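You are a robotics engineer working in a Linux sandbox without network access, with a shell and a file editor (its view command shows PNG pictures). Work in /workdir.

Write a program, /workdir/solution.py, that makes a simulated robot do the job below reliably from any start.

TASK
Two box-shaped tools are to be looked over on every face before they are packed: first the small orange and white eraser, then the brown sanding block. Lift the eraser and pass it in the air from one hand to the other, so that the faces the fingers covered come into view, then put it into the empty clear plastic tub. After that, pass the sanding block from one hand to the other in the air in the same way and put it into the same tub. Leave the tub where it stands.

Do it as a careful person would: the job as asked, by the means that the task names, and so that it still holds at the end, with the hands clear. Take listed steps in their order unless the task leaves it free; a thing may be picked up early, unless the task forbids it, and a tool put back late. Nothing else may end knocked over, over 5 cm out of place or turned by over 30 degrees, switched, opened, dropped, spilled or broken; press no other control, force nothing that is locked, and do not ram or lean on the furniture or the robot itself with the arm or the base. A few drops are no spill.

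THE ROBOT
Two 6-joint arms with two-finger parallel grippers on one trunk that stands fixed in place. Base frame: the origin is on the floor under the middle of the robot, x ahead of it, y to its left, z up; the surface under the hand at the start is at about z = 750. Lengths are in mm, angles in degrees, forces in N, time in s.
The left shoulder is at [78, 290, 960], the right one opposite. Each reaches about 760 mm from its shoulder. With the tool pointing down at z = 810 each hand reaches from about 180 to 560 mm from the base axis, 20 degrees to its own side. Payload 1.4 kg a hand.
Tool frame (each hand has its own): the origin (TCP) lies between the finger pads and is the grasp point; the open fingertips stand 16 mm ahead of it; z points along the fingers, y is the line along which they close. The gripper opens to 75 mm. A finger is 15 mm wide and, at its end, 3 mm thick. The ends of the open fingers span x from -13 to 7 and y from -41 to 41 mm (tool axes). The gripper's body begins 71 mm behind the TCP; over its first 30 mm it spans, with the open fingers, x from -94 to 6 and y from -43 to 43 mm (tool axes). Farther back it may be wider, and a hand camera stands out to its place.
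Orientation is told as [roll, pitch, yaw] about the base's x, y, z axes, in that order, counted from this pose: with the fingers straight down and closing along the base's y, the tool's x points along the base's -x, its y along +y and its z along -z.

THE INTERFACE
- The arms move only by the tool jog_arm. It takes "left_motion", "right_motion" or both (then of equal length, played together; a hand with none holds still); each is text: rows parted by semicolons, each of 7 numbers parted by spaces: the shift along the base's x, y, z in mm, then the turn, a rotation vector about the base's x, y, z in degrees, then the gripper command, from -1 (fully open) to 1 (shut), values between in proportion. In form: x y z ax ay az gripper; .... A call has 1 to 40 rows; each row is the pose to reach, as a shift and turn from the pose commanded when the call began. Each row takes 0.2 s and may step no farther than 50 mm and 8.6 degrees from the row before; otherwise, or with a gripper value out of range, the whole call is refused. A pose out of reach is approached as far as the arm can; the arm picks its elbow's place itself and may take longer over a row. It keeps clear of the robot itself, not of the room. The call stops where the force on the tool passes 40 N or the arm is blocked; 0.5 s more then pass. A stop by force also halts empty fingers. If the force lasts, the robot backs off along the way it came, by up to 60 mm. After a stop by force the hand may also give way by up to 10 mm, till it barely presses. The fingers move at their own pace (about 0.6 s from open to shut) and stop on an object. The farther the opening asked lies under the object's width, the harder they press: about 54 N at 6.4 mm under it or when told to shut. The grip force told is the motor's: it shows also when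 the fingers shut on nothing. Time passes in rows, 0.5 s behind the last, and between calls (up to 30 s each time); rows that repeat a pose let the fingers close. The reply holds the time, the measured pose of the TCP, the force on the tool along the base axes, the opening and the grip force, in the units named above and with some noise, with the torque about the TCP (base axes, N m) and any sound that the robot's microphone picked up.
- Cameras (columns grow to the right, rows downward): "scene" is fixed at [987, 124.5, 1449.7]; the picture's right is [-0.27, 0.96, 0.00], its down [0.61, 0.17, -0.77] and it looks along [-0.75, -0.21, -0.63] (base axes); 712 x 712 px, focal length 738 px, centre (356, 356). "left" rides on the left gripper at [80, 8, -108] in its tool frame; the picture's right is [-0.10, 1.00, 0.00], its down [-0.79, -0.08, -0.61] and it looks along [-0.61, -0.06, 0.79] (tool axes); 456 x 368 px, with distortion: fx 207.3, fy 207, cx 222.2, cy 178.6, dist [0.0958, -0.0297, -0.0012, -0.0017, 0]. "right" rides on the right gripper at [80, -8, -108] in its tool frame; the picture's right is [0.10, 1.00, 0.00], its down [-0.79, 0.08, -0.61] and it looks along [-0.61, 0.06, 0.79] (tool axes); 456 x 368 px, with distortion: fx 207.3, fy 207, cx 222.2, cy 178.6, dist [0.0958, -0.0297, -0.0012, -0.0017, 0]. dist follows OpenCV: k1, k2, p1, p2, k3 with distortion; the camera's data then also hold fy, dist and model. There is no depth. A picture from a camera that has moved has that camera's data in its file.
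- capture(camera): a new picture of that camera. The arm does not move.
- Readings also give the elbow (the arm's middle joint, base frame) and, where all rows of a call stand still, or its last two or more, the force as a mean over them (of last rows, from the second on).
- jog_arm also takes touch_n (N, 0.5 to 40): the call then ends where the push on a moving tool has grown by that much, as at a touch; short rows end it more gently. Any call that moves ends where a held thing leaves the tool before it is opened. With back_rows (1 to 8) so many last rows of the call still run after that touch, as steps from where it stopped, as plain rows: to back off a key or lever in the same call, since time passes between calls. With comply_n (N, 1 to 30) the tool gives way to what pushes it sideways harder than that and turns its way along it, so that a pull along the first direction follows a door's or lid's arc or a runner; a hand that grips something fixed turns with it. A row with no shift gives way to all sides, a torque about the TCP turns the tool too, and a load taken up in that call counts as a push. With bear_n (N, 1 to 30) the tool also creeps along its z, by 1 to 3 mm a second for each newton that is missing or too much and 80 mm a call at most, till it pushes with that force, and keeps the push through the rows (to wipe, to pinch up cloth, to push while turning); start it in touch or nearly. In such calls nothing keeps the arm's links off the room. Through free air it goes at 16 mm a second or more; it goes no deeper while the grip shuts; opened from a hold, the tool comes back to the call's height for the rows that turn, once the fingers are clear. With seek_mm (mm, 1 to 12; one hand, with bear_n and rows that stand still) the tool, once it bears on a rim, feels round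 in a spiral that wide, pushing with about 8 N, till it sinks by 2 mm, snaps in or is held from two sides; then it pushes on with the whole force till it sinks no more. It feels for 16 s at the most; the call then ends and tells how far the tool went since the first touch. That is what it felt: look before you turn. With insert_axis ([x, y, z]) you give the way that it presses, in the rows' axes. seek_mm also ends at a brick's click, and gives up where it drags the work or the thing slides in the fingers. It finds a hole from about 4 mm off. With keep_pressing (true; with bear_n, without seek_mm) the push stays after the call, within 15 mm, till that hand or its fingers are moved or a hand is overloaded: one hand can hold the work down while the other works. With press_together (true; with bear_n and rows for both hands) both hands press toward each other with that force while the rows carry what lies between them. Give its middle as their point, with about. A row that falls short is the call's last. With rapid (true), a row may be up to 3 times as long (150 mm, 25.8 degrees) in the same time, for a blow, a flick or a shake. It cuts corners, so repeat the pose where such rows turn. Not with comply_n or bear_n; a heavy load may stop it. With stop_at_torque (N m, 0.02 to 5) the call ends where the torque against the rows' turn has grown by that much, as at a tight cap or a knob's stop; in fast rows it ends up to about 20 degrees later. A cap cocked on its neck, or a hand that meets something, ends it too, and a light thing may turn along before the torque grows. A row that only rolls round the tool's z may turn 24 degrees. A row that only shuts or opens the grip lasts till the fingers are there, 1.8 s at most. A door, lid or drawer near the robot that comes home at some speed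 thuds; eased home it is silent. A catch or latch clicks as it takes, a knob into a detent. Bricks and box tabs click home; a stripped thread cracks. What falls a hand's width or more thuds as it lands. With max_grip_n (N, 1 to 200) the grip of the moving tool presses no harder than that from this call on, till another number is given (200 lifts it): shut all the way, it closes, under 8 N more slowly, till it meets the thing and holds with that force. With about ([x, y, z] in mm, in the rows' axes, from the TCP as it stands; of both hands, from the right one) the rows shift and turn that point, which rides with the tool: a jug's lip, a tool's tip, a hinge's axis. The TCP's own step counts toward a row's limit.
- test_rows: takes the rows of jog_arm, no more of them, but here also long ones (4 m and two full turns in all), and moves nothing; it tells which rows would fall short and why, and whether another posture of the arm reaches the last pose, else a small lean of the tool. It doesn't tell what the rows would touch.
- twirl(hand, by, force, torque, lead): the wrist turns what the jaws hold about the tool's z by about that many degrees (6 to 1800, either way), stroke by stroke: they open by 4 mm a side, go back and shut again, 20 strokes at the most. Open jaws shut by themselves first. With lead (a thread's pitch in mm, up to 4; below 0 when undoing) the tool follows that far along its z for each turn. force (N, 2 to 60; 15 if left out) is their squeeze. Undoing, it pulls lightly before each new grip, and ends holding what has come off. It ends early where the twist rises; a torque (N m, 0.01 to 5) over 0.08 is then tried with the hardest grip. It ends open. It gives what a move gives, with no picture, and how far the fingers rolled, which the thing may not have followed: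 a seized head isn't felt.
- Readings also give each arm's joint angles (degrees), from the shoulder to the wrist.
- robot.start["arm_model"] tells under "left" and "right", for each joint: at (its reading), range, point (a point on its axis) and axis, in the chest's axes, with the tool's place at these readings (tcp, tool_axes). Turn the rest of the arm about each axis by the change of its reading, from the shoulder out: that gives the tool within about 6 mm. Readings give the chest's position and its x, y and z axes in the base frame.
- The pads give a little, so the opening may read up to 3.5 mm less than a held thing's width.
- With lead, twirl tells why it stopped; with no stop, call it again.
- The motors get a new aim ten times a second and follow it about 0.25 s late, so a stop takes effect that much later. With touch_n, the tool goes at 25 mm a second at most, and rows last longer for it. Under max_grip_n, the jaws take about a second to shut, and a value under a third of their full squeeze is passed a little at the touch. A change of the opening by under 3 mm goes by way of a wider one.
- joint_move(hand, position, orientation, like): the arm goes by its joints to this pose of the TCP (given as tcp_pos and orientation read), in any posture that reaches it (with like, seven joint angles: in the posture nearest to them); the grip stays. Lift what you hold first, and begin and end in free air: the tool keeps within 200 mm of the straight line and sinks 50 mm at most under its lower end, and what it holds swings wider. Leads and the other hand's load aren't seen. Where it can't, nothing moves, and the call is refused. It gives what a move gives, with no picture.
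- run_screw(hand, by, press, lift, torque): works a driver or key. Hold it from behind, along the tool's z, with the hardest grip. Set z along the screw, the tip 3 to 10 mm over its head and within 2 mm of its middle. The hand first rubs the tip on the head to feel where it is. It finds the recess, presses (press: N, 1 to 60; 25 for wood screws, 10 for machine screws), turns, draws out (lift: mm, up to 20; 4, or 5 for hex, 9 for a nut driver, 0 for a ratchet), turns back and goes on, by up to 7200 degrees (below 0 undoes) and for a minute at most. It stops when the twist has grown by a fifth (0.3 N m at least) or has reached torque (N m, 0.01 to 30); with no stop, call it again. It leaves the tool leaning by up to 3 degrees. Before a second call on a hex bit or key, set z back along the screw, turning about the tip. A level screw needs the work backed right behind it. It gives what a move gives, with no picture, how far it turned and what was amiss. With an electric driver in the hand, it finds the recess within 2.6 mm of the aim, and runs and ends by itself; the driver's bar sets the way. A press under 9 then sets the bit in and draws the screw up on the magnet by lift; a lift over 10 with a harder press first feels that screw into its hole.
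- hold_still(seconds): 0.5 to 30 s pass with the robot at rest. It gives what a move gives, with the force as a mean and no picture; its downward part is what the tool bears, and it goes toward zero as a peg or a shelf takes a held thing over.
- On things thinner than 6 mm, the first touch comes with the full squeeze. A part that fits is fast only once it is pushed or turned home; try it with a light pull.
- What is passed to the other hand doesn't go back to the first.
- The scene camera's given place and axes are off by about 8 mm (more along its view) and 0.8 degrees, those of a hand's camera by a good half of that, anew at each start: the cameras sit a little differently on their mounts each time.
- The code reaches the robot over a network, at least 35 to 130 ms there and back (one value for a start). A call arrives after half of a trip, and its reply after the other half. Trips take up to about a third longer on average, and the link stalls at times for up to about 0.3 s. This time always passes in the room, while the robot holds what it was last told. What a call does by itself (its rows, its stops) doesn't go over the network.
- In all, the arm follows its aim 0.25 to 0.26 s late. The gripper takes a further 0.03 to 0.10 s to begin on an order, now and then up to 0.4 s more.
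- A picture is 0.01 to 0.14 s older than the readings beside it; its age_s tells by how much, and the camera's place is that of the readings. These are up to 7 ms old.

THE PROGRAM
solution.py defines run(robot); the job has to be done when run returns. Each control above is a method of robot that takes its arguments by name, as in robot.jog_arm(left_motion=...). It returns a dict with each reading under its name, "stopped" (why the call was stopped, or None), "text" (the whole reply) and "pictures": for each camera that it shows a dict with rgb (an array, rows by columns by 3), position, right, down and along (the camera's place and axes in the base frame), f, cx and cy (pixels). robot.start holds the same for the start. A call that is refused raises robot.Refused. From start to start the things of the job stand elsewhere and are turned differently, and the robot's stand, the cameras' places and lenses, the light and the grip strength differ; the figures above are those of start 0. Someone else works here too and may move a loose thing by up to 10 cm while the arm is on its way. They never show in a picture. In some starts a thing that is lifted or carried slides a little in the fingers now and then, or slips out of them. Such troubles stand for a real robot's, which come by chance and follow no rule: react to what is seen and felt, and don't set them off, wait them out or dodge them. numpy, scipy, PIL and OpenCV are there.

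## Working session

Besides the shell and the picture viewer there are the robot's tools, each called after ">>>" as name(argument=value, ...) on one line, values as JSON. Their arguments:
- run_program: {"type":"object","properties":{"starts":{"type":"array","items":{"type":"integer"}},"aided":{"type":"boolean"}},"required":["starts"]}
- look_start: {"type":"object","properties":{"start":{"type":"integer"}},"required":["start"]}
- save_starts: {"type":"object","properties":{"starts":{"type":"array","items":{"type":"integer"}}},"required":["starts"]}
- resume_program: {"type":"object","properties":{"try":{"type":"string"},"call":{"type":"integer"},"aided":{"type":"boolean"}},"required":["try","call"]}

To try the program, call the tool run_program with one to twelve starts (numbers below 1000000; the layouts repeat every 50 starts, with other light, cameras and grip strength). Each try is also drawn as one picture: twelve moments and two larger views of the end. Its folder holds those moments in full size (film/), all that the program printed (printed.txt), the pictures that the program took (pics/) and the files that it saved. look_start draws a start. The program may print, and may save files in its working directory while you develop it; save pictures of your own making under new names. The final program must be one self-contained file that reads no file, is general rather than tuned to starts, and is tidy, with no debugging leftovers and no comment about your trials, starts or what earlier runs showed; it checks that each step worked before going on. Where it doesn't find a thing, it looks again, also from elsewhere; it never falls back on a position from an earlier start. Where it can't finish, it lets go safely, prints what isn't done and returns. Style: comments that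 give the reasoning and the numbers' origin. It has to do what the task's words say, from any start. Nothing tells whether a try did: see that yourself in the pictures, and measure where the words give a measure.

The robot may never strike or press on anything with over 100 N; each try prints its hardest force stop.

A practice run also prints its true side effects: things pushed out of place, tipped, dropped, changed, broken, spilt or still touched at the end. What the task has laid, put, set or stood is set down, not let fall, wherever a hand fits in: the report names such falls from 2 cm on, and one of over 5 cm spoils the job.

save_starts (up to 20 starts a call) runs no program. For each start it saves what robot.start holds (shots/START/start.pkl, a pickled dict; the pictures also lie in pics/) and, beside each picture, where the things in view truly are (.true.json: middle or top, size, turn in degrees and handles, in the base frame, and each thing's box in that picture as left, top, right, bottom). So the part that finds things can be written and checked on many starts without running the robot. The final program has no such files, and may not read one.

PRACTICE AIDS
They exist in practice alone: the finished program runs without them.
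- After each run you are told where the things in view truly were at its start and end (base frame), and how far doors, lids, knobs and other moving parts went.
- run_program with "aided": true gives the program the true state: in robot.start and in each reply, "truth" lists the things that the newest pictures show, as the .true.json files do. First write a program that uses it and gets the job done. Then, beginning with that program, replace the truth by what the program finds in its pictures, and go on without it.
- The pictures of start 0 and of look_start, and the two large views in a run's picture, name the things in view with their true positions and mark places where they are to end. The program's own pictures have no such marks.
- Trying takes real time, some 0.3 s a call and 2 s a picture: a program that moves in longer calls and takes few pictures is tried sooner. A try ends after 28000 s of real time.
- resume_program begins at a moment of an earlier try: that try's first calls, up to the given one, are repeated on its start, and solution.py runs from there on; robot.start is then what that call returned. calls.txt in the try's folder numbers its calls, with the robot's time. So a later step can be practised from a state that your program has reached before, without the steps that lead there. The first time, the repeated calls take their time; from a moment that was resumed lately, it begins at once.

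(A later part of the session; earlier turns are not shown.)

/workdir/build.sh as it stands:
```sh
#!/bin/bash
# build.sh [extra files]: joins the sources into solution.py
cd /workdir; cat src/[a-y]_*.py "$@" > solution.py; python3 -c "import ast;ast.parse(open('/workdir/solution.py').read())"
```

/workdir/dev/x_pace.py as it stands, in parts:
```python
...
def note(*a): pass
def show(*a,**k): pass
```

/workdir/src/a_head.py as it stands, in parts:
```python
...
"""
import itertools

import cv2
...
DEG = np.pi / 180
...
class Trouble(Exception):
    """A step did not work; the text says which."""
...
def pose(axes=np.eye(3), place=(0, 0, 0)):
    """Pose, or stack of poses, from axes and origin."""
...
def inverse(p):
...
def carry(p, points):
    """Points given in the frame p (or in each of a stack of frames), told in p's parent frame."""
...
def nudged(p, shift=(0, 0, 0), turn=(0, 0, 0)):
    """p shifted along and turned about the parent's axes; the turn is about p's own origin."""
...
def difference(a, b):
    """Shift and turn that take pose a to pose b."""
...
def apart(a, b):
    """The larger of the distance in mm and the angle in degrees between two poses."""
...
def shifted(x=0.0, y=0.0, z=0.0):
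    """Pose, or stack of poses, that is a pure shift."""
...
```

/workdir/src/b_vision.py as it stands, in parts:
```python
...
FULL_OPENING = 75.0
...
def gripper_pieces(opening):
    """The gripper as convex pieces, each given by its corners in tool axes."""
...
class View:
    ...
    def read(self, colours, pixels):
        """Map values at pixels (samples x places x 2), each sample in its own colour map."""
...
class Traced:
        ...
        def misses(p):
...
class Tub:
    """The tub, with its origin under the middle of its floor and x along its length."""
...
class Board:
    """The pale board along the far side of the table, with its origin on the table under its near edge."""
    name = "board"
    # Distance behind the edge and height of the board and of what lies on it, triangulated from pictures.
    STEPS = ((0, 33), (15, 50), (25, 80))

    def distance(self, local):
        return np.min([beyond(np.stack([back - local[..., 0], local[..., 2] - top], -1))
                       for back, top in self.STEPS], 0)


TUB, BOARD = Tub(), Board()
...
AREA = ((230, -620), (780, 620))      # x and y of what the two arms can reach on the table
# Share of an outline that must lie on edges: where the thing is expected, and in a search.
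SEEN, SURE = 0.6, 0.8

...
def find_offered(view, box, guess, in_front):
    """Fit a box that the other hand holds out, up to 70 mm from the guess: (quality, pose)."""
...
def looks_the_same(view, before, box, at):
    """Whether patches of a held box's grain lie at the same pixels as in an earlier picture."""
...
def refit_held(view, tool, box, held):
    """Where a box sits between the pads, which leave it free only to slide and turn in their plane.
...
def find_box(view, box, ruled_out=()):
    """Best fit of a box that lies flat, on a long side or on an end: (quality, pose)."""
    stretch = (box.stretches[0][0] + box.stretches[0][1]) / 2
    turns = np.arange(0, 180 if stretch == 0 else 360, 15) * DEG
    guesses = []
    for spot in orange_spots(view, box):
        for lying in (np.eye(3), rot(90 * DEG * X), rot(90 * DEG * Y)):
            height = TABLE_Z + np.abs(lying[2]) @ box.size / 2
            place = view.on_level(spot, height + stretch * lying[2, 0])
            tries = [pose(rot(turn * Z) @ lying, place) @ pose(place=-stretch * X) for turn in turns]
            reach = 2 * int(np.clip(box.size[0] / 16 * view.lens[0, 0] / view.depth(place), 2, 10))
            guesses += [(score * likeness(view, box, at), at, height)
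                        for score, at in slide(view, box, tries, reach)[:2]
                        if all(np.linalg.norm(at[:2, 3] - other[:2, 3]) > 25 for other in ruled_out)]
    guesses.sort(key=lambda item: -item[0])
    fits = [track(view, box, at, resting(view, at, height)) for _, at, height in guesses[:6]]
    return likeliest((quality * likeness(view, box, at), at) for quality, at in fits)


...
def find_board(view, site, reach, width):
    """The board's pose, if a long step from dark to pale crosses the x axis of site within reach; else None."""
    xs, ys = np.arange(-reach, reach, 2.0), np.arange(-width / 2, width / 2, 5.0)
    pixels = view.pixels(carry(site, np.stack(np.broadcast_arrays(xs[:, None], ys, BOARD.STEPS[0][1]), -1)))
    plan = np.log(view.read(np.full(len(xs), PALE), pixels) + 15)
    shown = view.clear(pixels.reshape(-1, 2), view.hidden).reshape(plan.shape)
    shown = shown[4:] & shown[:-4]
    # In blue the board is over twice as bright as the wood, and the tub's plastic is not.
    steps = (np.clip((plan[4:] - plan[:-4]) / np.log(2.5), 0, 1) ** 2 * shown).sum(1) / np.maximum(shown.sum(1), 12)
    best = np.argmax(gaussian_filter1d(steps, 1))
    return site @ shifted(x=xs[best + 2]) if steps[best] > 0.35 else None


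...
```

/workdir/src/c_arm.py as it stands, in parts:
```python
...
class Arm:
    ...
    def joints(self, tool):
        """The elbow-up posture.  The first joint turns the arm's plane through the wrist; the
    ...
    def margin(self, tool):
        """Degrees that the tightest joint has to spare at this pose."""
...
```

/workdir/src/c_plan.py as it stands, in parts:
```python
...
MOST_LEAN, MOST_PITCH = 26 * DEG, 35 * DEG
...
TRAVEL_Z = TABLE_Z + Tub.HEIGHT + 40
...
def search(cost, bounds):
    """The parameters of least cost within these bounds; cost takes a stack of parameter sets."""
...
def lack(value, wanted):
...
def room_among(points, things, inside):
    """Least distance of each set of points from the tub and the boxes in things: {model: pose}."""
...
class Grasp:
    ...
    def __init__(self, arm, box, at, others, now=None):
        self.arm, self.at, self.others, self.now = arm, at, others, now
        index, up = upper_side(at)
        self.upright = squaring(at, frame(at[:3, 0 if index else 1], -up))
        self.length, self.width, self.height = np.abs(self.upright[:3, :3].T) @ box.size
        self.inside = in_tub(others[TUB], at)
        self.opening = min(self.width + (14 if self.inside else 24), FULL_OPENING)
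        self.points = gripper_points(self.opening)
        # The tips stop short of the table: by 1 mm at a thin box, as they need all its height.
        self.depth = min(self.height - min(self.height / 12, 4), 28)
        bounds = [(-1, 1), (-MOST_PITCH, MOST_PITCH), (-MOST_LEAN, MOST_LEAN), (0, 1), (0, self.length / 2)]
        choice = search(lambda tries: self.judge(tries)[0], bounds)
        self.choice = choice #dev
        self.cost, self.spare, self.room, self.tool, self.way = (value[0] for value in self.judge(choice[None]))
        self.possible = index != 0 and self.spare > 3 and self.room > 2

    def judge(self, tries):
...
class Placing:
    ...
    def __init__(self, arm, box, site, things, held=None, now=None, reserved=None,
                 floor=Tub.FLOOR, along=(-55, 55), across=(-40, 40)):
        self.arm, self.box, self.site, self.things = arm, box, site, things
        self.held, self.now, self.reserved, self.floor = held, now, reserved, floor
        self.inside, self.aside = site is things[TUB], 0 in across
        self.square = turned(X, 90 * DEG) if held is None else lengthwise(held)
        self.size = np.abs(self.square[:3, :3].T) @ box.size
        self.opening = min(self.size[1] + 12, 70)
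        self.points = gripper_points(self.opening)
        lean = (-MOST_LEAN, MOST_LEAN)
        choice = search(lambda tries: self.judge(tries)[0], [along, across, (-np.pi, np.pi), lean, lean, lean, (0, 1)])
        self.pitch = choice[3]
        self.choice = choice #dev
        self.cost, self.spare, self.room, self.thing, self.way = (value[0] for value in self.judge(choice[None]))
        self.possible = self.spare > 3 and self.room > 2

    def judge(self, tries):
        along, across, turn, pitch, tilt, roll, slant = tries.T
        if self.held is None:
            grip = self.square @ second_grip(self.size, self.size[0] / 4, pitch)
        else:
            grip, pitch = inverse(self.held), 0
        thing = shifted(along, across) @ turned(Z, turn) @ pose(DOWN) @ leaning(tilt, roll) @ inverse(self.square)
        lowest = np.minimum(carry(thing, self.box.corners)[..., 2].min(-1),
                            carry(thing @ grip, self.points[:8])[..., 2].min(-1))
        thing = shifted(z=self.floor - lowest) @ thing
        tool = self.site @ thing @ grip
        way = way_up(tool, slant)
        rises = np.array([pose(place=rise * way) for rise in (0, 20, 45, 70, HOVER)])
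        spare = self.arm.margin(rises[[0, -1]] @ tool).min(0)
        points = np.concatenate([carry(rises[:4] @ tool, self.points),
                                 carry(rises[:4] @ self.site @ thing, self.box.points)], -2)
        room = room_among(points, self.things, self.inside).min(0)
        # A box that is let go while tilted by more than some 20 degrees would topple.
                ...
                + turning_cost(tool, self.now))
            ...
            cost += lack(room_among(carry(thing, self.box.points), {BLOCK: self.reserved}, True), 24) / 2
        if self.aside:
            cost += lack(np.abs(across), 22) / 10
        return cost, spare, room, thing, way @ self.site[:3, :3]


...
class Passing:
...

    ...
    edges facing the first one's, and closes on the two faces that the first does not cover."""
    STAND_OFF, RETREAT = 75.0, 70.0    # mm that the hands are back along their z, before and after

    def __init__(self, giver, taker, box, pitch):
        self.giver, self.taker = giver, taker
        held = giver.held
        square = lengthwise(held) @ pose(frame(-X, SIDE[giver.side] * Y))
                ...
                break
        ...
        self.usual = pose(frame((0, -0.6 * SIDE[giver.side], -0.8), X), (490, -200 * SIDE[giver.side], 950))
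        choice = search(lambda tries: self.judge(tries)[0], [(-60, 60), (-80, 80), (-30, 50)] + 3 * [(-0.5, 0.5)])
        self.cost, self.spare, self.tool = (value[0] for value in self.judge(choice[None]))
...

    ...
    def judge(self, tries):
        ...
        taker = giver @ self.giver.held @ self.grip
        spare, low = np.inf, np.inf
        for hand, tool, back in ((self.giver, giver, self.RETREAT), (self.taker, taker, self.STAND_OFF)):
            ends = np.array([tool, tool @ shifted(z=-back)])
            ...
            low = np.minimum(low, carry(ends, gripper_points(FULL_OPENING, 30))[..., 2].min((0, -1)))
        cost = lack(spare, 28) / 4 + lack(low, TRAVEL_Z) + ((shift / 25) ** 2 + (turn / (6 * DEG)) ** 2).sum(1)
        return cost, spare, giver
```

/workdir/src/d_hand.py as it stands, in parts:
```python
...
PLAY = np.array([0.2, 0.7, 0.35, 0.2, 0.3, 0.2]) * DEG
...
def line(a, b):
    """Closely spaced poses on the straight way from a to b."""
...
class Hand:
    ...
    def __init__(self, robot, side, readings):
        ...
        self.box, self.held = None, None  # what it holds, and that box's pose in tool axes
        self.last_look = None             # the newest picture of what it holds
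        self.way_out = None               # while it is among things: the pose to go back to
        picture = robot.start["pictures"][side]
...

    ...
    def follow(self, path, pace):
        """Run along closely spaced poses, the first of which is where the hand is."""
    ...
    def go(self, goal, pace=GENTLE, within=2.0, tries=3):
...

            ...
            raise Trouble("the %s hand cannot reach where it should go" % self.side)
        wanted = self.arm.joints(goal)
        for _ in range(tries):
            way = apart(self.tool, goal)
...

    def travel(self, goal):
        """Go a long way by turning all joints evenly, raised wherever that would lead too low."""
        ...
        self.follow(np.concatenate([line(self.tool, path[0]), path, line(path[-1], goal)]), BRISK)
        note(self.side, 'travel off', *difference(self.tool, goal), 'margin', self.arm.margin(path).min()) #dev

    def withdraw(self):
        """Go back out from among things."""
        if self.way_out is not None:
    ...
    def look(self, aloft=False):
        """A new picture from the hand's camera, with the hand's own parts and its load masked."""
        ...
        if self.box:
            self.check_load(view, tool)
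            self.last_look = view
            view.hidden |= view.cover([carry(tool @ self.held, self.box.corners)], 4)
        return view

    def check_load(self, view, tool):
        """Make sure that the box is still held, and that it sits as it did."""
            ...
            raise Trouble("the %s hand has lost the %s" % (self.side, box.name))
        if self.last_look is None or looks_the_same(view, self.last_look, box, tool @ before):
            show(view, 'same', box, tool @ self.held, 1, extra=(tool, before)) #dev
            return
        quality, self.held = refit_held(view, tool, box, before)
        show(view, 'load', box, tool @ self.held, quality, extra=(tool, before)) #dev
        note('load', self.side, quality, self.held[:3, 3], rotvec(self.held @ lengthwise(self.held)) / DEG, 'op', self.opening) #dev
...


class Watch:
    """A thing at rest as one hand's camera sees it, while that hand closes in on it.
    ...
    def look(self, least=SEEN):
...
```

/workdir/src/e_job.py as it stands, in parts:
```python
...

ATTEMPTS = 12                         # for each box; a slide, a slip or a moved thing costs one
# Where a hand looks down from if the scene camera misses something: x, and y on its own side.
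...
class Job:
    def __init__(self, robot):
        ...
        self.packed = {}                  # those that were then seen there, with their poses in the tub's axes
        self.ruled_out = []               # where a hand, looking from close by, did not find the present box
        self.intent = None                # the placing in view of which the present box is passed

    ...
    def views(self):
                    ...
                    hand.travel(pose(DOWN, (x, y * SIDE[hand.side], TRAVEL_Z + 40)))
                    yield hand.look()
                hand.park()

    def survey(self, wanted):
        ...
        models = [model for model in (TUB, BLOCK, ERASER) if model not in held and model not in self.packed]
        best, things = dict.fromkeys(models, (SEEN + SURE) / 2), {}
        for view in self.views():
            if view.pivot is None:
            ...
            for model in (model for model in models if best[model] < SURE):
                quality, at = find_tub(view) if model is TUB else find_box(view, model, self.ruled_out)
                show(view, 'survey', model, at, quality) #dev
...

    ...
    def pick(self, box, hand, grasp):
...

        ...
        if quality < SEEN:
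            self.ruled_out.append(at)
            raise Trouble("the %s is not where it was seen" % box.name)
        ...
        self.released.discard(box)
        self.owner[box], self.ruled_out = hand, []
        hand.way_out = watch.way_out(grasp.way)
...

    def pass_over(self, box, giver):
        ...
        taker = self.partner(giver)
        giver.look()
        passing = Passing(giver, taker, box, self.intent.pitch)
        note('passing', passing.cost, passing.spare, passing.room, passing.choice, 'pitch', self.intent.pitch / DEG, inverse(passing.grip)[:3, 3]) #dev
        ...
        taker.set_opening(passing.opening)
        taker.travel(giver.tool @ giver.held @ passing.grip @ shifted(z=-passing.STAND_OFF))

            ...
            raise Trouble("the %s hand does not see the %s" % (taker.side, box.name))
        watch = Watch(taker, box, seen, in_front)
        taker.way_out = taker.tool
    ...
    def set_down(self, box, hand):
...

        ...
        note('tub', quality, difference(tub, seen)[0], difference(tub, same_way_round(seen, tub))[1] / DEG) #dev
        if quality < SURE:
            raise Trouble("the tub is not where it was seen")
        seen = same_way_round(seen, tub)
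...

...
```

```bash
cd /workdir; python3 - <<'E'
def sub(p,*pairs):
    s=open(p).read()
    for a,b in pairs:
        assert s.count(a)==1,(p,a,s.count(a))
        s=s.replace(a,b)
    open(p,'w').write(s)
sub('src/a_head.py',("import itertools\n","import contextlib\nimport itertools\n"))
sub('src/b_vision.py',
("    STEPS = ((0, 33), (15, 50), (25, 80))\n","    STEPS = ((0, 33), (15, 50), (25, 80))\n    UNDERSIDE = 23.0\n"),
("""    pixels = view.pixels(carry(site, np.stack(np.broadcast_arrays(xs[:, None], ys, BOARD.STEPS[0][1]), -1)))
""","""    # From the robot's side the board's pale flank shows, so there the step is at its lower edge.
    height = BOARD.UNDERSIDE if (inverse(site) @ view.camera)[0, 3] < 0 else BOARD.STEPS[0][1]
    pixels = view.pixels(carry(site, np.stack(np.broadcast_arrays(xs[:, None], ys, height), -1)))
"""),
("""# Share of an outline that must lie on edges: where the thing is expected, and in a search.
SEEN, SURE = 0.6, 0.8""","""# Share of an outline that must lie on edges: where the thing is expected, where it is the
# best of a search, and for a search to end at once.
SEEN, FAIR, SURE = 0.6, 0.7, 0.8"""))
sub('src/c_plan.py',
("self.opening = min(self.width + (14 if self.inside else 24), FULL_OPENING)","self.opening = min(self.width + (14 if self.inside else 18), FULL_OPENING)"),
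("""        self.cost, self.spare, self.room, self.tool, self.way = (value[0] for value in self.judge(choice[None]))
        self.possible = index != 0 and self.spare > 3 and self.room > 2""",
"""        self.cost, self.spare, self.room, self.tool, self.way = (value[0] for value in self.judge(choice[None]))
        self.possible = index != 0 and self.spare > 3 and self.room > 2"""),
("""        bounds = [(-1, 1), (-MOST_PITCH, MOST_PITCH), (-MOST_LEAN, MOST_LEAN), (0, 1), (0, self.length / 2)]
""","""        # Leaning sideways lifts one finger, which must still meet the box 6 mm under its top.
        most_roll = np.arcsin(min(2 * (self.depth - 6) / (self.opening + self.width), 0.4))
        bounds = [(-1, 1), (-MOST_PITCH, MOST_PITCH), (-most_roll, most_roll), (0, 1), (0, self.length / 2)]
"""),
("""                 floor=Tub.FLOOR, along=(-55, 55), across=(-40, 40)):""","""                 floor=Tub.FLOOR, along=(-55, 55), across=(-40, 40)):"""),
("self.inside, self.aside = site is things[TUB], 0 in across","self.inside, self.to_one_side = site is things[TUB], sum(across) != 0"),
("""        if self.aside:
            cost += lack(np.abs(across), 22) / 10
""","""        if self.to_one_side:
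            cost += lack(np.abs(across), 22) / 10
        if not self.inside:            # it has to be picked up again, by a hand that is turned otherwise
            cost += lack(room_among(carry(self.site @ thing, self.box.points), self.things, False), 90) / 20
"""),
("""    STAND_OFF, RETREAT = 75.0, 70.0    # mm that the hands are back along their z, before and after
""","""    # Held out like this, a hand may truly be 60 mm from where it reads.  So the second hand looks
    # from far back along its z before it comes to its stand-off, and all is done well above the tub.
    FAR, STAND_OFF, RETREAT = (120.0, 160.0), 75.0, 70.0
    LOWEST = TRAVEL_Z + 30
"""),
("        self.giver, self.taker = giver, taker\n","        self.giver, self.taker, self.box = giver, taker, box\n"),
("(-80, 80), (-30, 50)]","(-80, 80), (-30, 70)]"),
("""        spare, low = np.inf, np.inf
        for hand, tool, back in ((self.giver, giver, self.RETREAT), (self.taker, taker, self.STAND_OFF)):""",
"""        spare, low = np.inf, carry(giver @ self.giver.held, self.box.corners)[..., 2].min(-1)
        for hand, tool, back in ((self.giver, giver, self.RETREAT), (self.taker, taker, max(self.FAR))):"""),
("lack(low, TRAVEL_Z) +","lack(low, self.LOWEST) +"))
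s=open('src/d_hand.py').read()
a=s.index("        wanted = self.arm.joints(goal)\n        for _ in range(tries)"); b=s.index("    def travel(self")
s=s[:a]+'''        wanted, in_vain = self.arm.joints(goal), np.zeros(3)
        for _ in range(tries):
            start = self.tool
            if apart(start, goal) < within:
                break
            # Each joint is told to go beyond by the play that it has to take up.
            error = wanted - self.arm.joints(start)
            beyond = np.where(np.abs(error) > 0.05 * DEG, np.sign(error) * PLAY - self.slack, 0)
            self.follow(line(start, self.arm.tool(wanted + beyond)), pace)
            note('    go', apart(start, goal), apart(self.tool, goal)) #dev
            way, made = (difference(start, end)[0] for end in (goal, self.tool))
            in_vain = in_vain + way if made @ way < 0.3 * way @ way else np.zeros(3)
            # Friction swallows less than this; more would only press harder, so it is taken back.
            if np.linalg.norm(in_vain) > 11:
                self.follow(line(self.tool, nudged(self.tool, -in_vain)), pace)
                note('    STALL', in_vain) #dev
                return False
        return True

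'''+s[b:]
open('src/d_hand.py','w').write(s)
sub('src/d_hand.py',
("""'margin', self.arm.margin(path).min()) #dev
""","""'margin', self.arm.margin(path).min()) #dev
        if apart(self.tool, goal) > 40:
            raise Trouble("the %s hand did not get to where it was sent" % self.side)
"""),
("        self.last_look = None             # the newest picture of what it holds\n","        self.last_look = None             # the picture for which that pose holds\n"),
("""            self.check_load(view, tool)
            self.last_look = view
""","""            self.check_load(view, tool)
"""),
("""    def check_load(self, view, tool):""",'''    def inspect_load(self):
        """Learn how the box sits now, before a plan is made for it."""
        with contextlib.suppress(Slid):
            self.look()

    def check_load(self, view, tool):'''),
("""        if self.last_look is None or looks_the_same(view, self.last_look, box, tool @ before):
            show(view, 'same', box, tool @ self.held, 1, extra=(tool, before)) #dev
            return
        quality, self.held = refit_held(view, tool, box, before)
""","""        self.last_look = self.last_look or view
        if self.last_look is view or looks_the_same(view, self.last_look, box, tool @ before):
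            show(view, 'same', box, tool @ self.held, 1, extra=(tool, before)) #dev
            return
        self.last_look = view
        quality, self.held = refit_held(view, tool, box, before)
"""))
s=open('src/e_job.py').read()
a=s.index("        taker.travel(giver.tool @ giver.held @ passing.grip @ shifted(z=-passing.STAND_OFF))"); b=s.index("        watch = Watch(taker, box, seen, in_front)")
s=s[:a]+'''        offered = giver.tool @ giver.held
        in_front = [carry(inverse(giver.held), piece) for piece in gripper_pieces(giver.opening)]

        def sight(at, backs):
            """Where the taker sees the box, from the first of these distances that shows it well."""
            for back in backs:
                taker.travel(at @ passing.grip @ shifted(z=-back))
                view = taker.look(aloft=True)
                quality, found = find_offered(view, box, pose(offered[:3, :3], at[:3, 3]), in_front)
                show(view, 'pass', box, found, quality, in_front, extra=pose(offered[:3, :3], at[:3, 3])) #dev
                note('pass', back, quality, difference(at, found)[0], difference(offered, found)[1] / DEG) #dev
                if quality > FAIR:
                    return found
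            raise Trouble("the %s hand does not see the %s" % (taker.side, box.name))

        seen = sight(sight(offered, passing.FAR), (passing.STAND_OFF, passing.STAND_OFF + 20))
'''+s[b:]
open('src/e_job.py','w').write(s)
sub('src/e_job.py',
("ATTEMPTS = 12 ","ATTEMPTS = 20 "),
("        self.ruled_out = []               # where a hand, looking from close by, did not find the present box\n",
 "        self.misses = []                  # where a hand, looking from close by, did not find the present box\n"),
("        best, things = dict.fromkeys(models, (SEEN + SURE) / 2), {}\n","""        best, things = dict.fromkeys(models, FAIR), {}
        # What has twice turned out not to be the box is a look-alike.
        ruled_out = [a for a, b in itertools.combinations(self.misses, 2) if np.linalg.norm(a - b) < 25]
"""),
("find_box(view, model, self.ruled_out)","find_box(view, model, ruled_out)"),
("                self.ruled_out = []\n","                self.misses = []\n"),
("self.ruled_out.append(at)","self.misses.append(at[:2, 3])"),
("self.owner[box], self.ruled_out = hand, []","self.owner[box], self.misses = hand, []"),
("""        giver.look()
        passing = Passing""","""        giver.inspect_load()
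        passing = Passing"""),
("""        hand.look()
        tub = self.things[TUB]
""","""        hand.inspect_load()
        tub = self.things[TUB]
"""),
("""        if quality < SURE:
            raise Trouble("the tub is not""","""        if quality < FAIR:
            raise Trouble("the tub is not"""))
sub('src/b_vision.py',("if all(np.linalg.norm(at[:2, 3] - other[:2, 3]) > 25 for other in ruled_out)]","if all(np.linalg.norm(at[:2, 3] - place) > 25 for place in ruled_out)]"))
E
cat dev/t_board.py; cd dev; time python3 t_board.py 0 40 2>&1 | cut -c1-220
```

```text
from lib import *
for s in range(int(sys.argv[1]),int(sys.argv[2])):
    st=start(s); T=truth(s); pic=st['pictures']['scene']; v=View(pic,campose(pic))
    b=find_board(v,shifted(650,0,TABLE_Z),150,700); row=[]
    tub=pose(rot(T['scrap tub']['yaw']*DEG*Z),np.array(T['scrap tub']['centre'])-(0,0,35))
    for m,side in ((ERASER,'right'),(BLOCK,'left')):
        at=pose(rot(T[m.name]['yaw']*DEG*Z),T[m.name]['centre'])
        g=Grasp(Arm(st,side),m,at,{TUB:tub,**({} if b is None else {BOARD:b})})
        row.append('%5.1f sp%3.0f rm%4.0f p%4.0f r%4.0f in%3.0f'%(g.cost,g.spare,g.room,*g.choice[1:3]/DEG,g.choice[4]))
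    print(s,None if b is None else b[0,3],' | '.join(row))
0 592.0   2.0 sp 21 rm  14 p   4 r  -0 in  0 |   0.5 sp 28 rm  51 p  -5 r  -0 in  0
1 584.0   0.1 sp 29 rm  71 p  -1 r  -0 in  0 |   0.1 sp 29 rm  72 p  -3 r   0 in  0
2 688.0   0.3 sp 28 rm 103 p  -4 r  -0 in  0 |   4.3 sp 26 rm  53 p -15 r   1 in  0
3 634.0  23.5 sp 44 rm  11 p -32 r  -7 in  0 |   0.7 sp 25 rm  92 p  -0 r  -1 in  0
4 686.0   0.8 sp 27 rm  12 p  -5 r   1 in  0 |   0.8 sp 26 rm  44 p  -5 r  -1 in  0
5 692.0   0.4 sp 27 rm 110 p  -4 r  -1 in  0 |   2.2 sp 22 rm  73 p   0 r   3 in  0
6 600.0  18.4 sp 50 rm  11 p -26 r   8 in  0 |   0.0 sp 29 rm 102 p  -1 r   0 in  0
7 622.0   2.4 sp 27 rm  16 p -12 r  -1 in  0 |   0.0 sp 29 rm  13 p  -1 r  -0 in  0
8 628.0   2.0 sp 23 rm  48 p   2 r   3 in  0 |   2.9 sp 27 rm  14 p -13 r  -1 in  0
9 650.0   0.2 sp 28 rm  64 p  -2 r  -0 in  0 |   2.4 sp 26 rm  33 p -11 r  -1 in  0
10 706.0   0.6 sp 28 rm  52 p  -6 r  -0 in  0 |   2.4 sp 27 rm  89 p -12 r  -0 in  0
11 684.0   4.7 sp 19 rm  89 p   1 r   5 in  0 |  10.6 sp 19 rm  39 p -19 r   5 in  0
12 634.0   0.1 sp 29 rm 122 p  -1 r  -0 in  0 |   0.1 sp 29 rm 116 p   0 r   0 in  0
13 634.0   0.2 sp 28 rm 101 p  -3 r  -0 in  0 |   1.5 sp 26 rm  18 p  -8 r  -1 in  0
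14 642.0   7.8 sp 23 rm  19 p -21 r   0 in  0 |   1.6 sp 27 rm  40 p  -9 r   0 in  0
15 582.0   1.1 sp 27 rm  14 p  -7 r   1 in  0 |   0.5 sp 28 rm  33 p  -5 r  -0 in  0
16 590.0   0.1 sp 29 rm  58 p  -2 r   0 in  0 |   0.1 sp 29 rm  70 p  -3 r  -0 in  0
17 578.0   0.0 sp 29 rm  69 p  -1 r  -0 in  0 |   0.7 sp 27 rm  23 p  -5 r   1 in  0
18 590.0   0.0 sp 32 rm  61 p  -0 r  -0 in  0 |   0.6 sp 26 rm  58 p  -3 r  -1 in  0
19 642.0   0.4 sp 27 rm  14 p  -3 r   1 in  0 |   0.2 sp 28 rm  97 p   0 r   1 in  0
20 636.0   0.2 sp 29 rm  78 p  -3 r  -0 in  0 |   1.5 sp 26 rm  55 p  -8 r   1 in  0
21 646.0   4.2 sp 25 rm  27 p -15 r  -2 in  0 |   0.5 sp 28 rm  68 p  -5 r   0 in  0
22 648.0   4.7 sp 20 rm  57 p  -1 r  -5 in  0 |   0.9 sp 27 rm  84 p  -7 r   0 in  0
23 584.0  19.2 sp 51 rm  11 p -24 r  -9 in  0 |   0.0 sp 31 rm  94 p   0 r  -0 in  0
24 596.0   1.4 sp 25 rm  37 p  -6 r   2 in  0 |   0.4 sp 28 rm  59 p  -4 r   0 in  0
25 696.0   3.6 sp 26 rm  71 p -14 r  -1 in  0 |   2.7 sp 26 rm  75 p -12 r   1 in  0
26 640.0   2.5 sp 24 rm  21 p -10 r  -2 in  0 |   1.4 sp 27 rm  53 p  -9 r  -0 in  0
27 572.0   1.2 sp 24 rm  32 p   1 r  -2 in  0 |   0.6 sp 28 rm  16 p  -6 r  -0 in  0
28 578.0 287.9 sp 53 rm   9 p -29 r  -7 in 25 |   0.7 sp 27 rm  19 p  -5 r  -1 in  0
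29 634.0   4.0 sp 26 rm  15 p -15 r  -2 in  0 |   2.4 sp 22 rm  54 p  -0 r   3 in  0
30 594.0   0.0 sp 29 rm  72 p  -1 r  -0 in  0 |   0.1 sp 28 rm  74 p   1 r   0 in  0
31 604.0   0.3 sp 27 rm  24 p  -2 r   1 in  0 |   1.1 sp 27 rm  32 p  -8 r  -0 in  0
32 620.0   0.1 sp 28 rm  87 p  -1 r  -0 in  0 |   1.0 sp 27 rm  49 p  -7 r   1 in  0
33 654.0   2.5 sp 20 rm  96 p   4 r  -0 in  0 |   1.3 sp 27 rm  63 p  -8 r   0 in  0
34 646.0   0.9 sp 24 rm  62 p   4 r   0 in  0 |   1.9 sp 27 rm  47 p -10 r  -0 in  0
35 636.0   1.8 sp 24 rm  66 p  -7 r  -2 in  0 |   0.8 sp 26 rm  60 p  -5 r   1 in  0
36 590.0   1.8 sp 22 rm  31 p   3 r  -2 in  0 |   0.2 sp 28 rm  62 p  -3 r  -0 in  0
37 682.0 110.5 sp 26 rm   8 p -35 r   9 in  6 |   1.5 sp 27 rm  42 p  -9 r   1 in  0
38 638.0   2.4 sp 24 rm  16 p  -9 r   2 in  0 |   0.9 sp 26 rm  21 p  -6 r  -1 in  0
39 636.0   0.1 sp 29 rm  53 p  -2 r   0 in  0 |   0.1 sp 28 rm  71 p   1 r  -0 in  0
real	1m12.796s
user	1m12.524s
sys	0m0.329s
```

```bash
cd /workdir; ./build.sh dev/spy.py
```

```text
(no output)
```

>>> run_program(starts=[25,6,28,37,23,3], aided=true)

```text
start 25: the program ran to its end; ended at 492 s after 228 calls; force stops 0; side effects: none; picture: runs/016_start25/film.png
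truly, at the start (base frame, mm): eraser middle [530.0, -163.0, 756.0], turned 168.0 degrees; scrap tub middle [583.0, 46.0, 785.0], turned 120.0 degrees; sanding block middle [528.0, 335.0, 765.0], turned 39.0 degrees
truly, at the end (base frame, mm): eraser middle [544.0, 78.0, 760.0], turned -18.0 degrees; scrap tub middle [583.0, 46.0, 785.0], turned 120.0 degrees; sanding block middle [596.0, 23.0, 785.0], turned -85.0 degrees
truly, parts that move: wooden box lid turns from 0 (shut) to 100 (open) degrees: -0 at the start, -0 to -0 on the way, -0 at the end
The eraser could not be passed as it was held.
No hand can get at the eraser.
The eraser is not where the right hand last saw it.
No hand can get at the eraser.
The left hand does not see the eraser.
The left hand does not see the eraser.
Done: the eraser was passed from hand to hand and is in the tub.
Done: the sanding block was passed from hand to hand and is in the tub.

start 6: the program ran to its end; ended at 282 s after 62 calls; force stops 0; side effects: none; picture: runs/016_start6/film.png
truly, at the start (base frame, mm): eraser middle [547.0, -214.0, 756.0], turned 44.0 degrees; scrap tub middle [449.0, -70.0, 785.0], turned 96.0 degrees; sanding block middle [377.0, 220.0, 765.0], turned -14.0 degrees
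truly, at the end (base frame, mm): eraser middle [555.0, -224.0, 756.0], turned 60.0 degrees; scrap tub middle [449.0, -70.0, 785.0], turned 96.0 degrees; sanding block middle [377.0, 220.0, 765.0], turned -14.0 degrees; foam sheet offcut middle [674.0, 481.0, 766.0], turned 102.0 degrees; wooden box lid middle [700.0, -526.0, 819.0], turned to -0.0 degrees (shut 0.0, open 100.0)
truly, parts that move: wooden box lid turns from 0 (shut) to 100 (open) degrees: -0 at the start, -0 to -0 on the way, -0 at the end
The right hand did not get the eraser.
No hand can get at the eraser.
No hand can get at the eraser.
No hand can get at the eraser.
No hand can get at the eraser.
No hand can get at the eraser.
No hand can get at the eraser.
No hand can get at the eraser.
No hand can get at the eraser.
No hand can get at the eraser.
No hand can get at the eraser.
No hand can get at the eraser.
No hand can get at the eraser.
No hand can get at the eraser.
No hand can get at the eraser.
No hand can get at the eraser.
No hand can get at the eraser.
No hand can get at the eraser.
No hand can get at the eraser.
No hand can get at the eraser.
Not done: the eraser is not passed and not in the tub.
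Not done: the sanding block is not passed and not in the tub.

start 28: the program ran to its end; ended at 291 s after 158 calls; force stops 0; side effects: none; picture: runs/016_start28/film.png
truly, at the start (base frame, mm): eraser middle [553.0, -154.0, 757.0], turned 161.0 degrees; scrap tub middle [397.0, 66.0, 785.0], turned -59.0 degrees; sanding block middle [464.0, 330.0, 765.0], turned -48.0 degrees
truly, at the end (base frame, mm): scrap tub middle [397.0, 66.0, 785.0], turned -59.0 degrees; sanding block middle [411.0, 64.0, 785.0], turned -70.0 degrees; wooden box lid middle [700.0, -476.0, 819.0], turned to -0.0 degrees (shut 0.0, open 100.0); foam offcut middle [679.0, 301.0, 819.0], turned 96.0 degrees; pencil middle [500.0, -790.0, 754.0], turned 96.0 degrees; foam offcut middle [692.0, 367.0, 786.0], turned 65.0 degrees
truly, parts that move: wooden box lid turns from 0 (shut) to 100 (open) degrees: -0 at the start, -0 to -0 on the way, -0 at the end
The eraser could not be passed as it was held.
Done: the eraser was passed from hand to hand and is in the tub.
Done: the sanding block was passed from hand to hand and is in the tub.

start 37: the program ran to its end; ended at 340 s after 161 calls; force stops 0; side effects: none; picture: runs/016_start37/film.png
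truly, at the start (base frame, mm): eraser middle [638.0, -321.0, 756.0], turned -134.0 degrees; scrap tub middle [476.0, -42.0, 785.0], turned -118.0 degrees; sanding block middle [479.0, 166.0, 765.0], turned -178.0 degrees
truly, at the end (base frame, mm): eraser middle [494.0, -66.0, 765.0], turned -126.0 degrees; scrap tub middle [476.0, -42.0, 785.0], turned -118.0 degrees; sanding block middle [464.0, -42.0, 785.0], turned 61.0 degrees; pot of red poster paint middle [450.0, 660.0, 771.0], turned 90.0 degrees; pot of green poster paint middle [450.0, 750.0, 771.0], turned 90.0 degrees; flat paint brush middle [525.0, 740.0, 755.0], turned 92.0 degrees; unpainted foam flower head middle [619.0, 661.0, 759.0], turned 104.0 degrees
truly, parts that move: wooden box lid turns from 0 (shut) to 100 (open) degrees: -0 at the start, -0 to -0 on the way, -0 at the end
The eraser could not be passed as it was held.
The eraser has shifted in the left hand.
The eraser has shifted in the left hand.
Done: the eraser was passed from hand to hand and is in the tub.
Done: the sanding block was passed from hand to hand and is in the tub.

start 23: the program ran to its end; ended at 253 s after 139 calls; force stops 0; side effects: none; picture: runs/016_start23/film.png
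truly, at the start (base frame, mm): eraser middle [531.0, -234.0, 756.0], turned -43.0 degrees; scrap tub middle [479.0, -68.0, 785.0], turned -130.0 degrees; sanding block middle [374.0, 207.0, 765.0], turned 48.0 degrees
truly, at the end (base frame, mm): eraser middle [469.0, -115.0, 765.0], turned -135.0 degrees; scrap tub middle [479.0, -68.0, 785.0], turned -130.0 degrees; sanding block middle [459.0, -69.0, 785.0], turned -142.0 degrees; wooden box lid middle [700.0, -576.0, 819.0], turned to -0.0 degrees (shut 0.0, open 100.0)
truly, parts that move: wooden box lid turns from 0 (shut) to 100 (open) degrees: -0 at the start, -0 to -0 on the way, -0 at the end
The eraser could not be passed as it was held.
Done: the eraser was passed from hand to hand and is in the tub.
Done: the sanding block was passed from hand to hand and is in the tub.

start 3: the program ran to its end; ended at 303 s after 166 calls; force stops 0; side effects: none; picture: runs/016_start3/film.png
truly, at the start (base frame, mm): eraser middle [583.0, -227.0, 756.0], turned 159.0 degrees; scrap tub middle [462.0, -34.0, 785.0], turned -142.0 degrees; sanding block middle [491.0, 292.0, 765.0], turned 85.0 degrees
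truly, at the end (base frame, mm): eraser middle [443.0, -81.0, 765.0], turned 34.0 degrees; scrap tub middle [462.0, -34.0, 785.0], turned -142.0 degrees; sanding block middle [452.0, -28.0, 785.0], turned 33.0 degrees
truly, parts that move: wooden box lid turns from 0 (shut) to 100 (open) degrees: -0 at the start, -0 to -0 on the way, -0 at the end
The eraser is not where the right hand last saw it.
The eraser could not be passed as it was held.
Done: the eraser was passed from hand to hand and is in the tub.
Done: the sanding block was passed from hand to hand and is in the tub.
```

```bash
cd /workdir; for s in 6 28 37 23 3; do echo "== $s"; grep -v '    go\|  steer\|travel off\|survey tub\|survey sand\|mount' runs/016_start$s/notes.txt | cut -c1-170 | awk '{print} /TROUBLE the eraser could not|TROUBLE no hand/{exit}'; done
```

```text
== 6
[3] board [600.   0. 750.]
[3] survey eraser 0.93 (array([ 556.6, -232.1,  756. ]), 2)
[3] grasps [('left', np.float64(7665.8), -72, 17), ('right', np.float64(117.2), 50, 8)]
[6] hover 1.00 [-11.4  12.8   3.6] [-5.2 -0.8  0.6]
[6] nearboard [  -8.  -232.1    0. ]
[6] neartub 0.93 [-1.3 -4.1  5.8]
[6] grasp right 230.22 56.48 8.74 [-25.9   9.3] [ 0.8 18.9]
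[10] watch eraser 1.00 [-0.1  1.8 -0.4] [0.9 1.  1.3]
[12] watch eraser 1.00 [-0.1 -2.8  0.8] [ 0.3  0.7 -0.1]
[15] watch eraser 1.00 [ 0.2  3.2 -1. ] [-0.4 -1.1 -0.4]
[17] watch eraser 1.00 [0.3 0.1 0.4] [ 0.3 -0.  -0.1]
[19] watch eraser 1.00 [ 0.2  1.4 -1.7] [ 0.4 -0.   0.3]
[20] closed right 0.10 [ 7.5  0.  17.1]
[21] TROUBLE the right hand did not get the eraser
[25] board [600.   0. 750.]
[25] survey eraser 0.91 (array([ 563.7, -242.2,  756. ]), 2)
[25] grasps [('left', np.float64(7828.4), -73, 10), ('right', np.float64(188.2), 2, 17)]
[25] TROUBLE no hand can get at the eraser
== 28
[3] board [578.   0. 750.]
[3] survey eraser 0.61 (array([743.1, -74.4, 756. ]), 2)
[5] survey eraser 0.32 (array([519.4,  41.5, 756. ]), 2)
[7] survey eraser 0.65 (array([703.5, 306.1, 761. ]), 1)
[9] survey eraser 0.98 (array([ 543.6, -140.9,  756. ]), 2)
[9] grasps [('left', np.float64(1117.3), -13, 18), ('right', np.float64(190.6), 53, 9)]
[13] hover 1.00 [  2.1 -20.7  -8.4] [-0.3  2.3 -0.4]
[13] nearboard [  -6.  -140.9    0. ]
[13] neartub 0.00 [0. 0. 0.]
[13] grasp right 254.27 53.90 9.19 [-30.2  -7.6] [ 0.7 21.8]
[18] watch eraser 1.00 [2.1 2.3 1.1] [1.1 0.  0.5]
[20] watch eraser 1.00 [5.  0.8 0.6] [-0.6 -0.7 -0.8]
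[23] watch eraser 1.00 [ 0.2  1.8 -0.5] [-0.5  0.2  0.1]
[25] watch eraser 1.00 [ 1.9 -1.5  0.8] [ 0.9 -0.1  0.3]
[26] closed right 21.20 [ 2.7 -0.  15.4]
[29] load right 0.85 [ 2.7 -0.  15.4] [-0.  30.1  0. ] op 20.90
[29] passing 250.64 0.37 -6.24 [16.  58.5 70.   0.5 -0.4  0.3] pitch -7.02 [21.3  0.   8. ]
[29] aside 0.00 39.64 85.60 [-16.4  56.9] [76.5  6.4  0.   0. ]
[33] TROUBLE the eraser could not be passed as it was held
== 37
[3] board [682.   0. 750.]
[3] survey eraser 0.46 (array([ 649.1, -364. ,  756. ]), 2)
[5] survey eraser 0.39 (array([586.6, 604.2, 756. ]), 2)
[7] survey eraser 0.26 (array([594.1, 617.8, 756. ]), 2)
[9] survey eraser 0.51 (array([ 625.8, -292.6,  761. ]), 1)
[11] survey eraser 0.92 (array([ 605. , -292.8,  756. ]), 2)
[11] grasps [('left', np.float64(8734.6), -78, 25), ('right', np.float64(13.8), 19, 33)]
[15] hover 1.00 [ 30.1 -24.7  -1.5] [ 2.2 -1.1 -6.1]
[15] nearboard [ -30.  -292.8    0. ]
[15] neartub 0.43 [  5.1  -6.6 -12.7]
[15] grasp right 68.56 27.57 8.67 [-32.3   9.3] [0.9 2. ]
[18] watch eraser 1.00 [2.1 1.3 3.9] [0.8 0.3 0.9]
[20] watch eraser 1.00 [-1.6 -1.7  0.3] [0.  0.5 0. ]
[22] watch eraser 1.00 [-0.5  0.6 -1.4] [ 0.7 -0.3  0.7]
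[24] watch eraser 1.00 [-0.7  0.1 -0.9] [ 0.5  0.1 -0.1]
[25] closed right 20.70 [23.4  0.   5. ]
[28] load right 1.00 [25.1 -0.   4.8] [-0.  32.1  0. ] op 20.70
[28] passing 272.09 -1.26 8.60 [15.6 47.  69.6  0.5 -0.4  0.3] pitch -5.18 [22.   0.   6.6]
[28] aside 0.00 53.39 132.45 [  -0.3 -108.5] [-17.1 -22.8   0.   -0. ]
[32] TROUBLE the eraser could not be passed as it was held
== 23
[3] board [584.   0. 750.]
[3] survey eraser 0.95 (array([ 524.4, -239.3,  756. ]), 2)
[3] grasps [('left', np.float64(5965.5), -57, -4), ('right', np.float64(7.8), 40, 12)]
[6] hover 1.00 [ 2.3  2.6 -1.7] [-0.3  3.3 -1.1]
[6] nearboard [  -6.  -239.3    0. ]
[6] neartub 0.42 [ 0.2 -4.   0.4]
[6] grasp right 17.15 43.53 11.25 [-23.7  -8. ] [1. 0.]
[10] watch eraser 1.00 [0.9 0.5 0.5] [-0.3  0.4 -0.5]
[13] watch eraser 1.00 [ 2.6  0.9 -1.1] [ 0.5 -0.8  0.3]
[16] watch eraser 1.00 [ 0.3  2.1 -0.4] [-0.5  0.1  0.3]
[18] watch eraser 1.00 [ 0.4 -1.5  0.3] [-0.5  0.4 -0.4]
[19] closed right 21.00 [22.  -0.   7.3]
[22] load right 0.97 [22.7 -0.   6.1] [-0. 25.  0.] op 21.00
[22] passing 264.71 -2.47 9.33 [-18.4 -16.1  70.    0.2  -0.3   0.3] pitch -8.36 [22.4  0.   5.7]
[22] aside 0.00 55.41 72.63 [-27.1 -72.3] [-29.8 -12.3   0.   -0. ]
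[26] TROUBLE the eraser could not be passed as it was held
== 3
[3] board [634.   0. 750.]
[3] survey eraser 0.96 (array([ 578.4, -224.7,  756. ]), 2)
[3] grasps [('left', np.float64(2529.6), -35, 12), ('right', np.float64(12.5), 32, 11)]
[6] hover 1.00 [ -3.8  -7.2 -10.9] [0.4 5.4 3.3]
[6] nearboard [  -4.  -224.7   -0. ]
[6] neartub 0.00 [0. 0. 0.]
[6] grasp right 22.49 38.57 11.36 [-31.8  -7.3] [1. 0.]
[9] watch eraser 1.00 [2.6 1.5 0.1] [ 0.7 -0.3  0.5]
[11] watch eraser 0.25 [0.1 0.  4.6] [-2.  -0.5  0.6]
[11] TROUBLE the eraser is not where the right hand last saw it
[15] board [634.   0. 750.]
[15] survey eraser 0.98 (array([ 536.7, -167.5,  756. ]), 2)
[15] grasps [('left', np.float64(3633.1), -35, -8), ('right', np.float64(4.3), 25, 25)]
[17] hover 1.00 [-3.5 -9.5 -8.8] [-3.   4.5  3. ]
[17] nearboard [  -2.  -167.5    0. ]
[17] neartub 0.87 [4.7 2.2 6.9]
[17] grasp right 6.78 24.57 12.33 [-19.   -2.1] [1. 0.]
[22] watch eraser 1.00 [ 4.1 -1.6  2.8] [ 1.   1.  -0.3]
[26] watch eraser 1.00 [-0.3  0.7  0.8] [-0.9 -0.2  0. ]
[31] watch eraser 1.00 [ 4.8 -0.2  1.8] [ 1.3  0.1 -0.4]
[34] watch eraser 1.00 [-1.1  2.3 -0.1] [ 0.3 -0.1  0.3]
[38] watch eraser 1.00 [1.5 0.6 0.2] [ 0.5 -0.4  0.1]
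[39] closed right 21.10 [21.5 -0.   4.7]
[42] load right 1.00 [21.2  0.   5.1] [ 0.  19.2 -0. ] op 21.10
[42] passing 199.63 1.91 13.25 [ 3.8 -3.7 69.2  0.3 -0.3  0.3] pitch -3.17 [20.8  0.   7.2]
[42] aside 0.00 49.11 89.31 [ -4.2 -69.1] [-18.3   5.9  -0.   -0. ]
[46] TROUBLE the eraser could not be passed as it was held
```

```bash
cd /workdir; python3 dev/vw.py 016_start6 0 30 3 0.6 hover,watch,neartub,same,load; python3 dev/tr.py 016_start6 eraser 3 26 | cut -c1-170
```

```text
3 capture {'camera': 'scene'} None [([547.0, -214.0, 756.0], 44.0, 0, [750.0, 762.0])]  taken
4 jog_arm right_motion 22.2 [([547.0, -214.0, 756.0], 44.0, 0, [750.0, 762.0])] ([297.6, -459.4, 980.7], 39.9, 0.0) 
5 jog_arm right_motion 25.0 [([547.0, -214.0, 756.0], 44.0, 0, [750.0, 762.0])] ([527.7, -242.5, 883.9], 39.9, 0.0) 
6 capture {'camera': 'right'} None [([547.0, -214.0, 756.0], 44.0, 0, [750.0, 762.0])]  taken
7 jog_arm right_motion 27.3 [([547.0, -214.0, 756.0], 44.0, 0, [750.0, 762.0])] ([504.0, -227.5, 876.5], 39.9, 0.1) 
8 jog_arm right_motion 28.9 [([547.0, -214.0, 756.0], 44.0, 0, [750.0, 762.0])] ([512.3, -225.8, 857.3], 39.9, 0.1) 
9 jog_arm right_motion 29.7 [([547.0, -214.0, 756.0], 44.0, 0, [750.0, 762.0])] ([512.4, -224.9, 853.9], 39.9, 0.1) 
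10 capture {'camera': 'right'} None [([547.0, -214.0, 756.0], 44.0, 0, [750.0, 762.0])]  taken
11 jog_arm right_motion 31.1 [([547.0, -214.0, 756.0], 44.0, 0, [750.0, 762.0])] ([515.8, -226.2, 857.0], 39.9, 0.0) 
12 capture {'camera': 'right'} None [([547.0, -214.0, 756.0], 44.0, 0, [750.0, 762.0])]  taken
13 jog_arm right_motion 32.5 [([547.0, -214.0, 756.0], 44.0, 0, [750.0, 762.0])] ([517.1, -231.0, 855.6], 39.9, 0.0) 
14 jog_arm right_motion 34.7 [([547.0, -214.0, 756.0], 44.0, 0, [750.0, 762.0])] ([536.5, -217.0, 799.0], 39.9, 0.0) 
15 capture {'camera': 'right'} None [([547.0, -214.0, 756.0], 44.0, 0, [750.0, 762.0])]  taken
16 jog_arm right_motion 36.2 [([547.0, -214.0, 756.0], 44.0, 0, [750.0, 762.0])] ([536.3, -217.6, 794.9], 39.9, 0.1) 
17 capture {'camera': 'right'} None [([547.0, -214.0, 756.0], 44.0, 0, [750.0, 762.0])]  taken
18 jog_arm right_motion 38.2 [([547.0, -214.0, 756.0], 44.0, 0, [750.0, 762.0])] ([543.4, -213.2, 776.0], 39.9, 0.1) 
19 capture {'camera': 'right'} None [([547.0, -214.0, 756.0], 44.0, 0, [750.0, 762.0])]  taken
20 jog_arm right_motion 40.1 [([555.0, -224.0, 756.0], 60.0, 0, [750.0, 762.0])] ([545.1, -212.7, 778.2], 0.1, 46.4) 
21 jog_arm right_motion 41.3 [([555.0, -224.0, 756.0], 60.0, 0, [750.0, 762.0])] ([545.1, -212.6, 778.1], 39.9, 0.0) 
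22 hold_still seconds 42.9 [([555.0, -224.0, 756.0], 60.0, 0, [750.0, 762.0])] 
23 jog_arm right_motion 44.9 [([555.0, -224.0, 756.0], 60.0, 0, [750.0, 762.0])] ([504.8, -224.4, 867.8], 39.9, 0.1) 
24 jog_arm right_motion 47.7 [([555.0, -224.0, 756.0], 60.0, 0, [750.0, 762.0])] ([298.2, -460.0, 979.1], 39.9, 0.1) 
25 capture {'camera': 'scene'} None [([555.0, -224.0, 756.0], 60.0, 0, [750.0, 762.0])]  taken
26 hold_still seconds 60.0 [([555.0, -224.0, 756.0], 60.0, 0, [750.0, 762.0])] 
```

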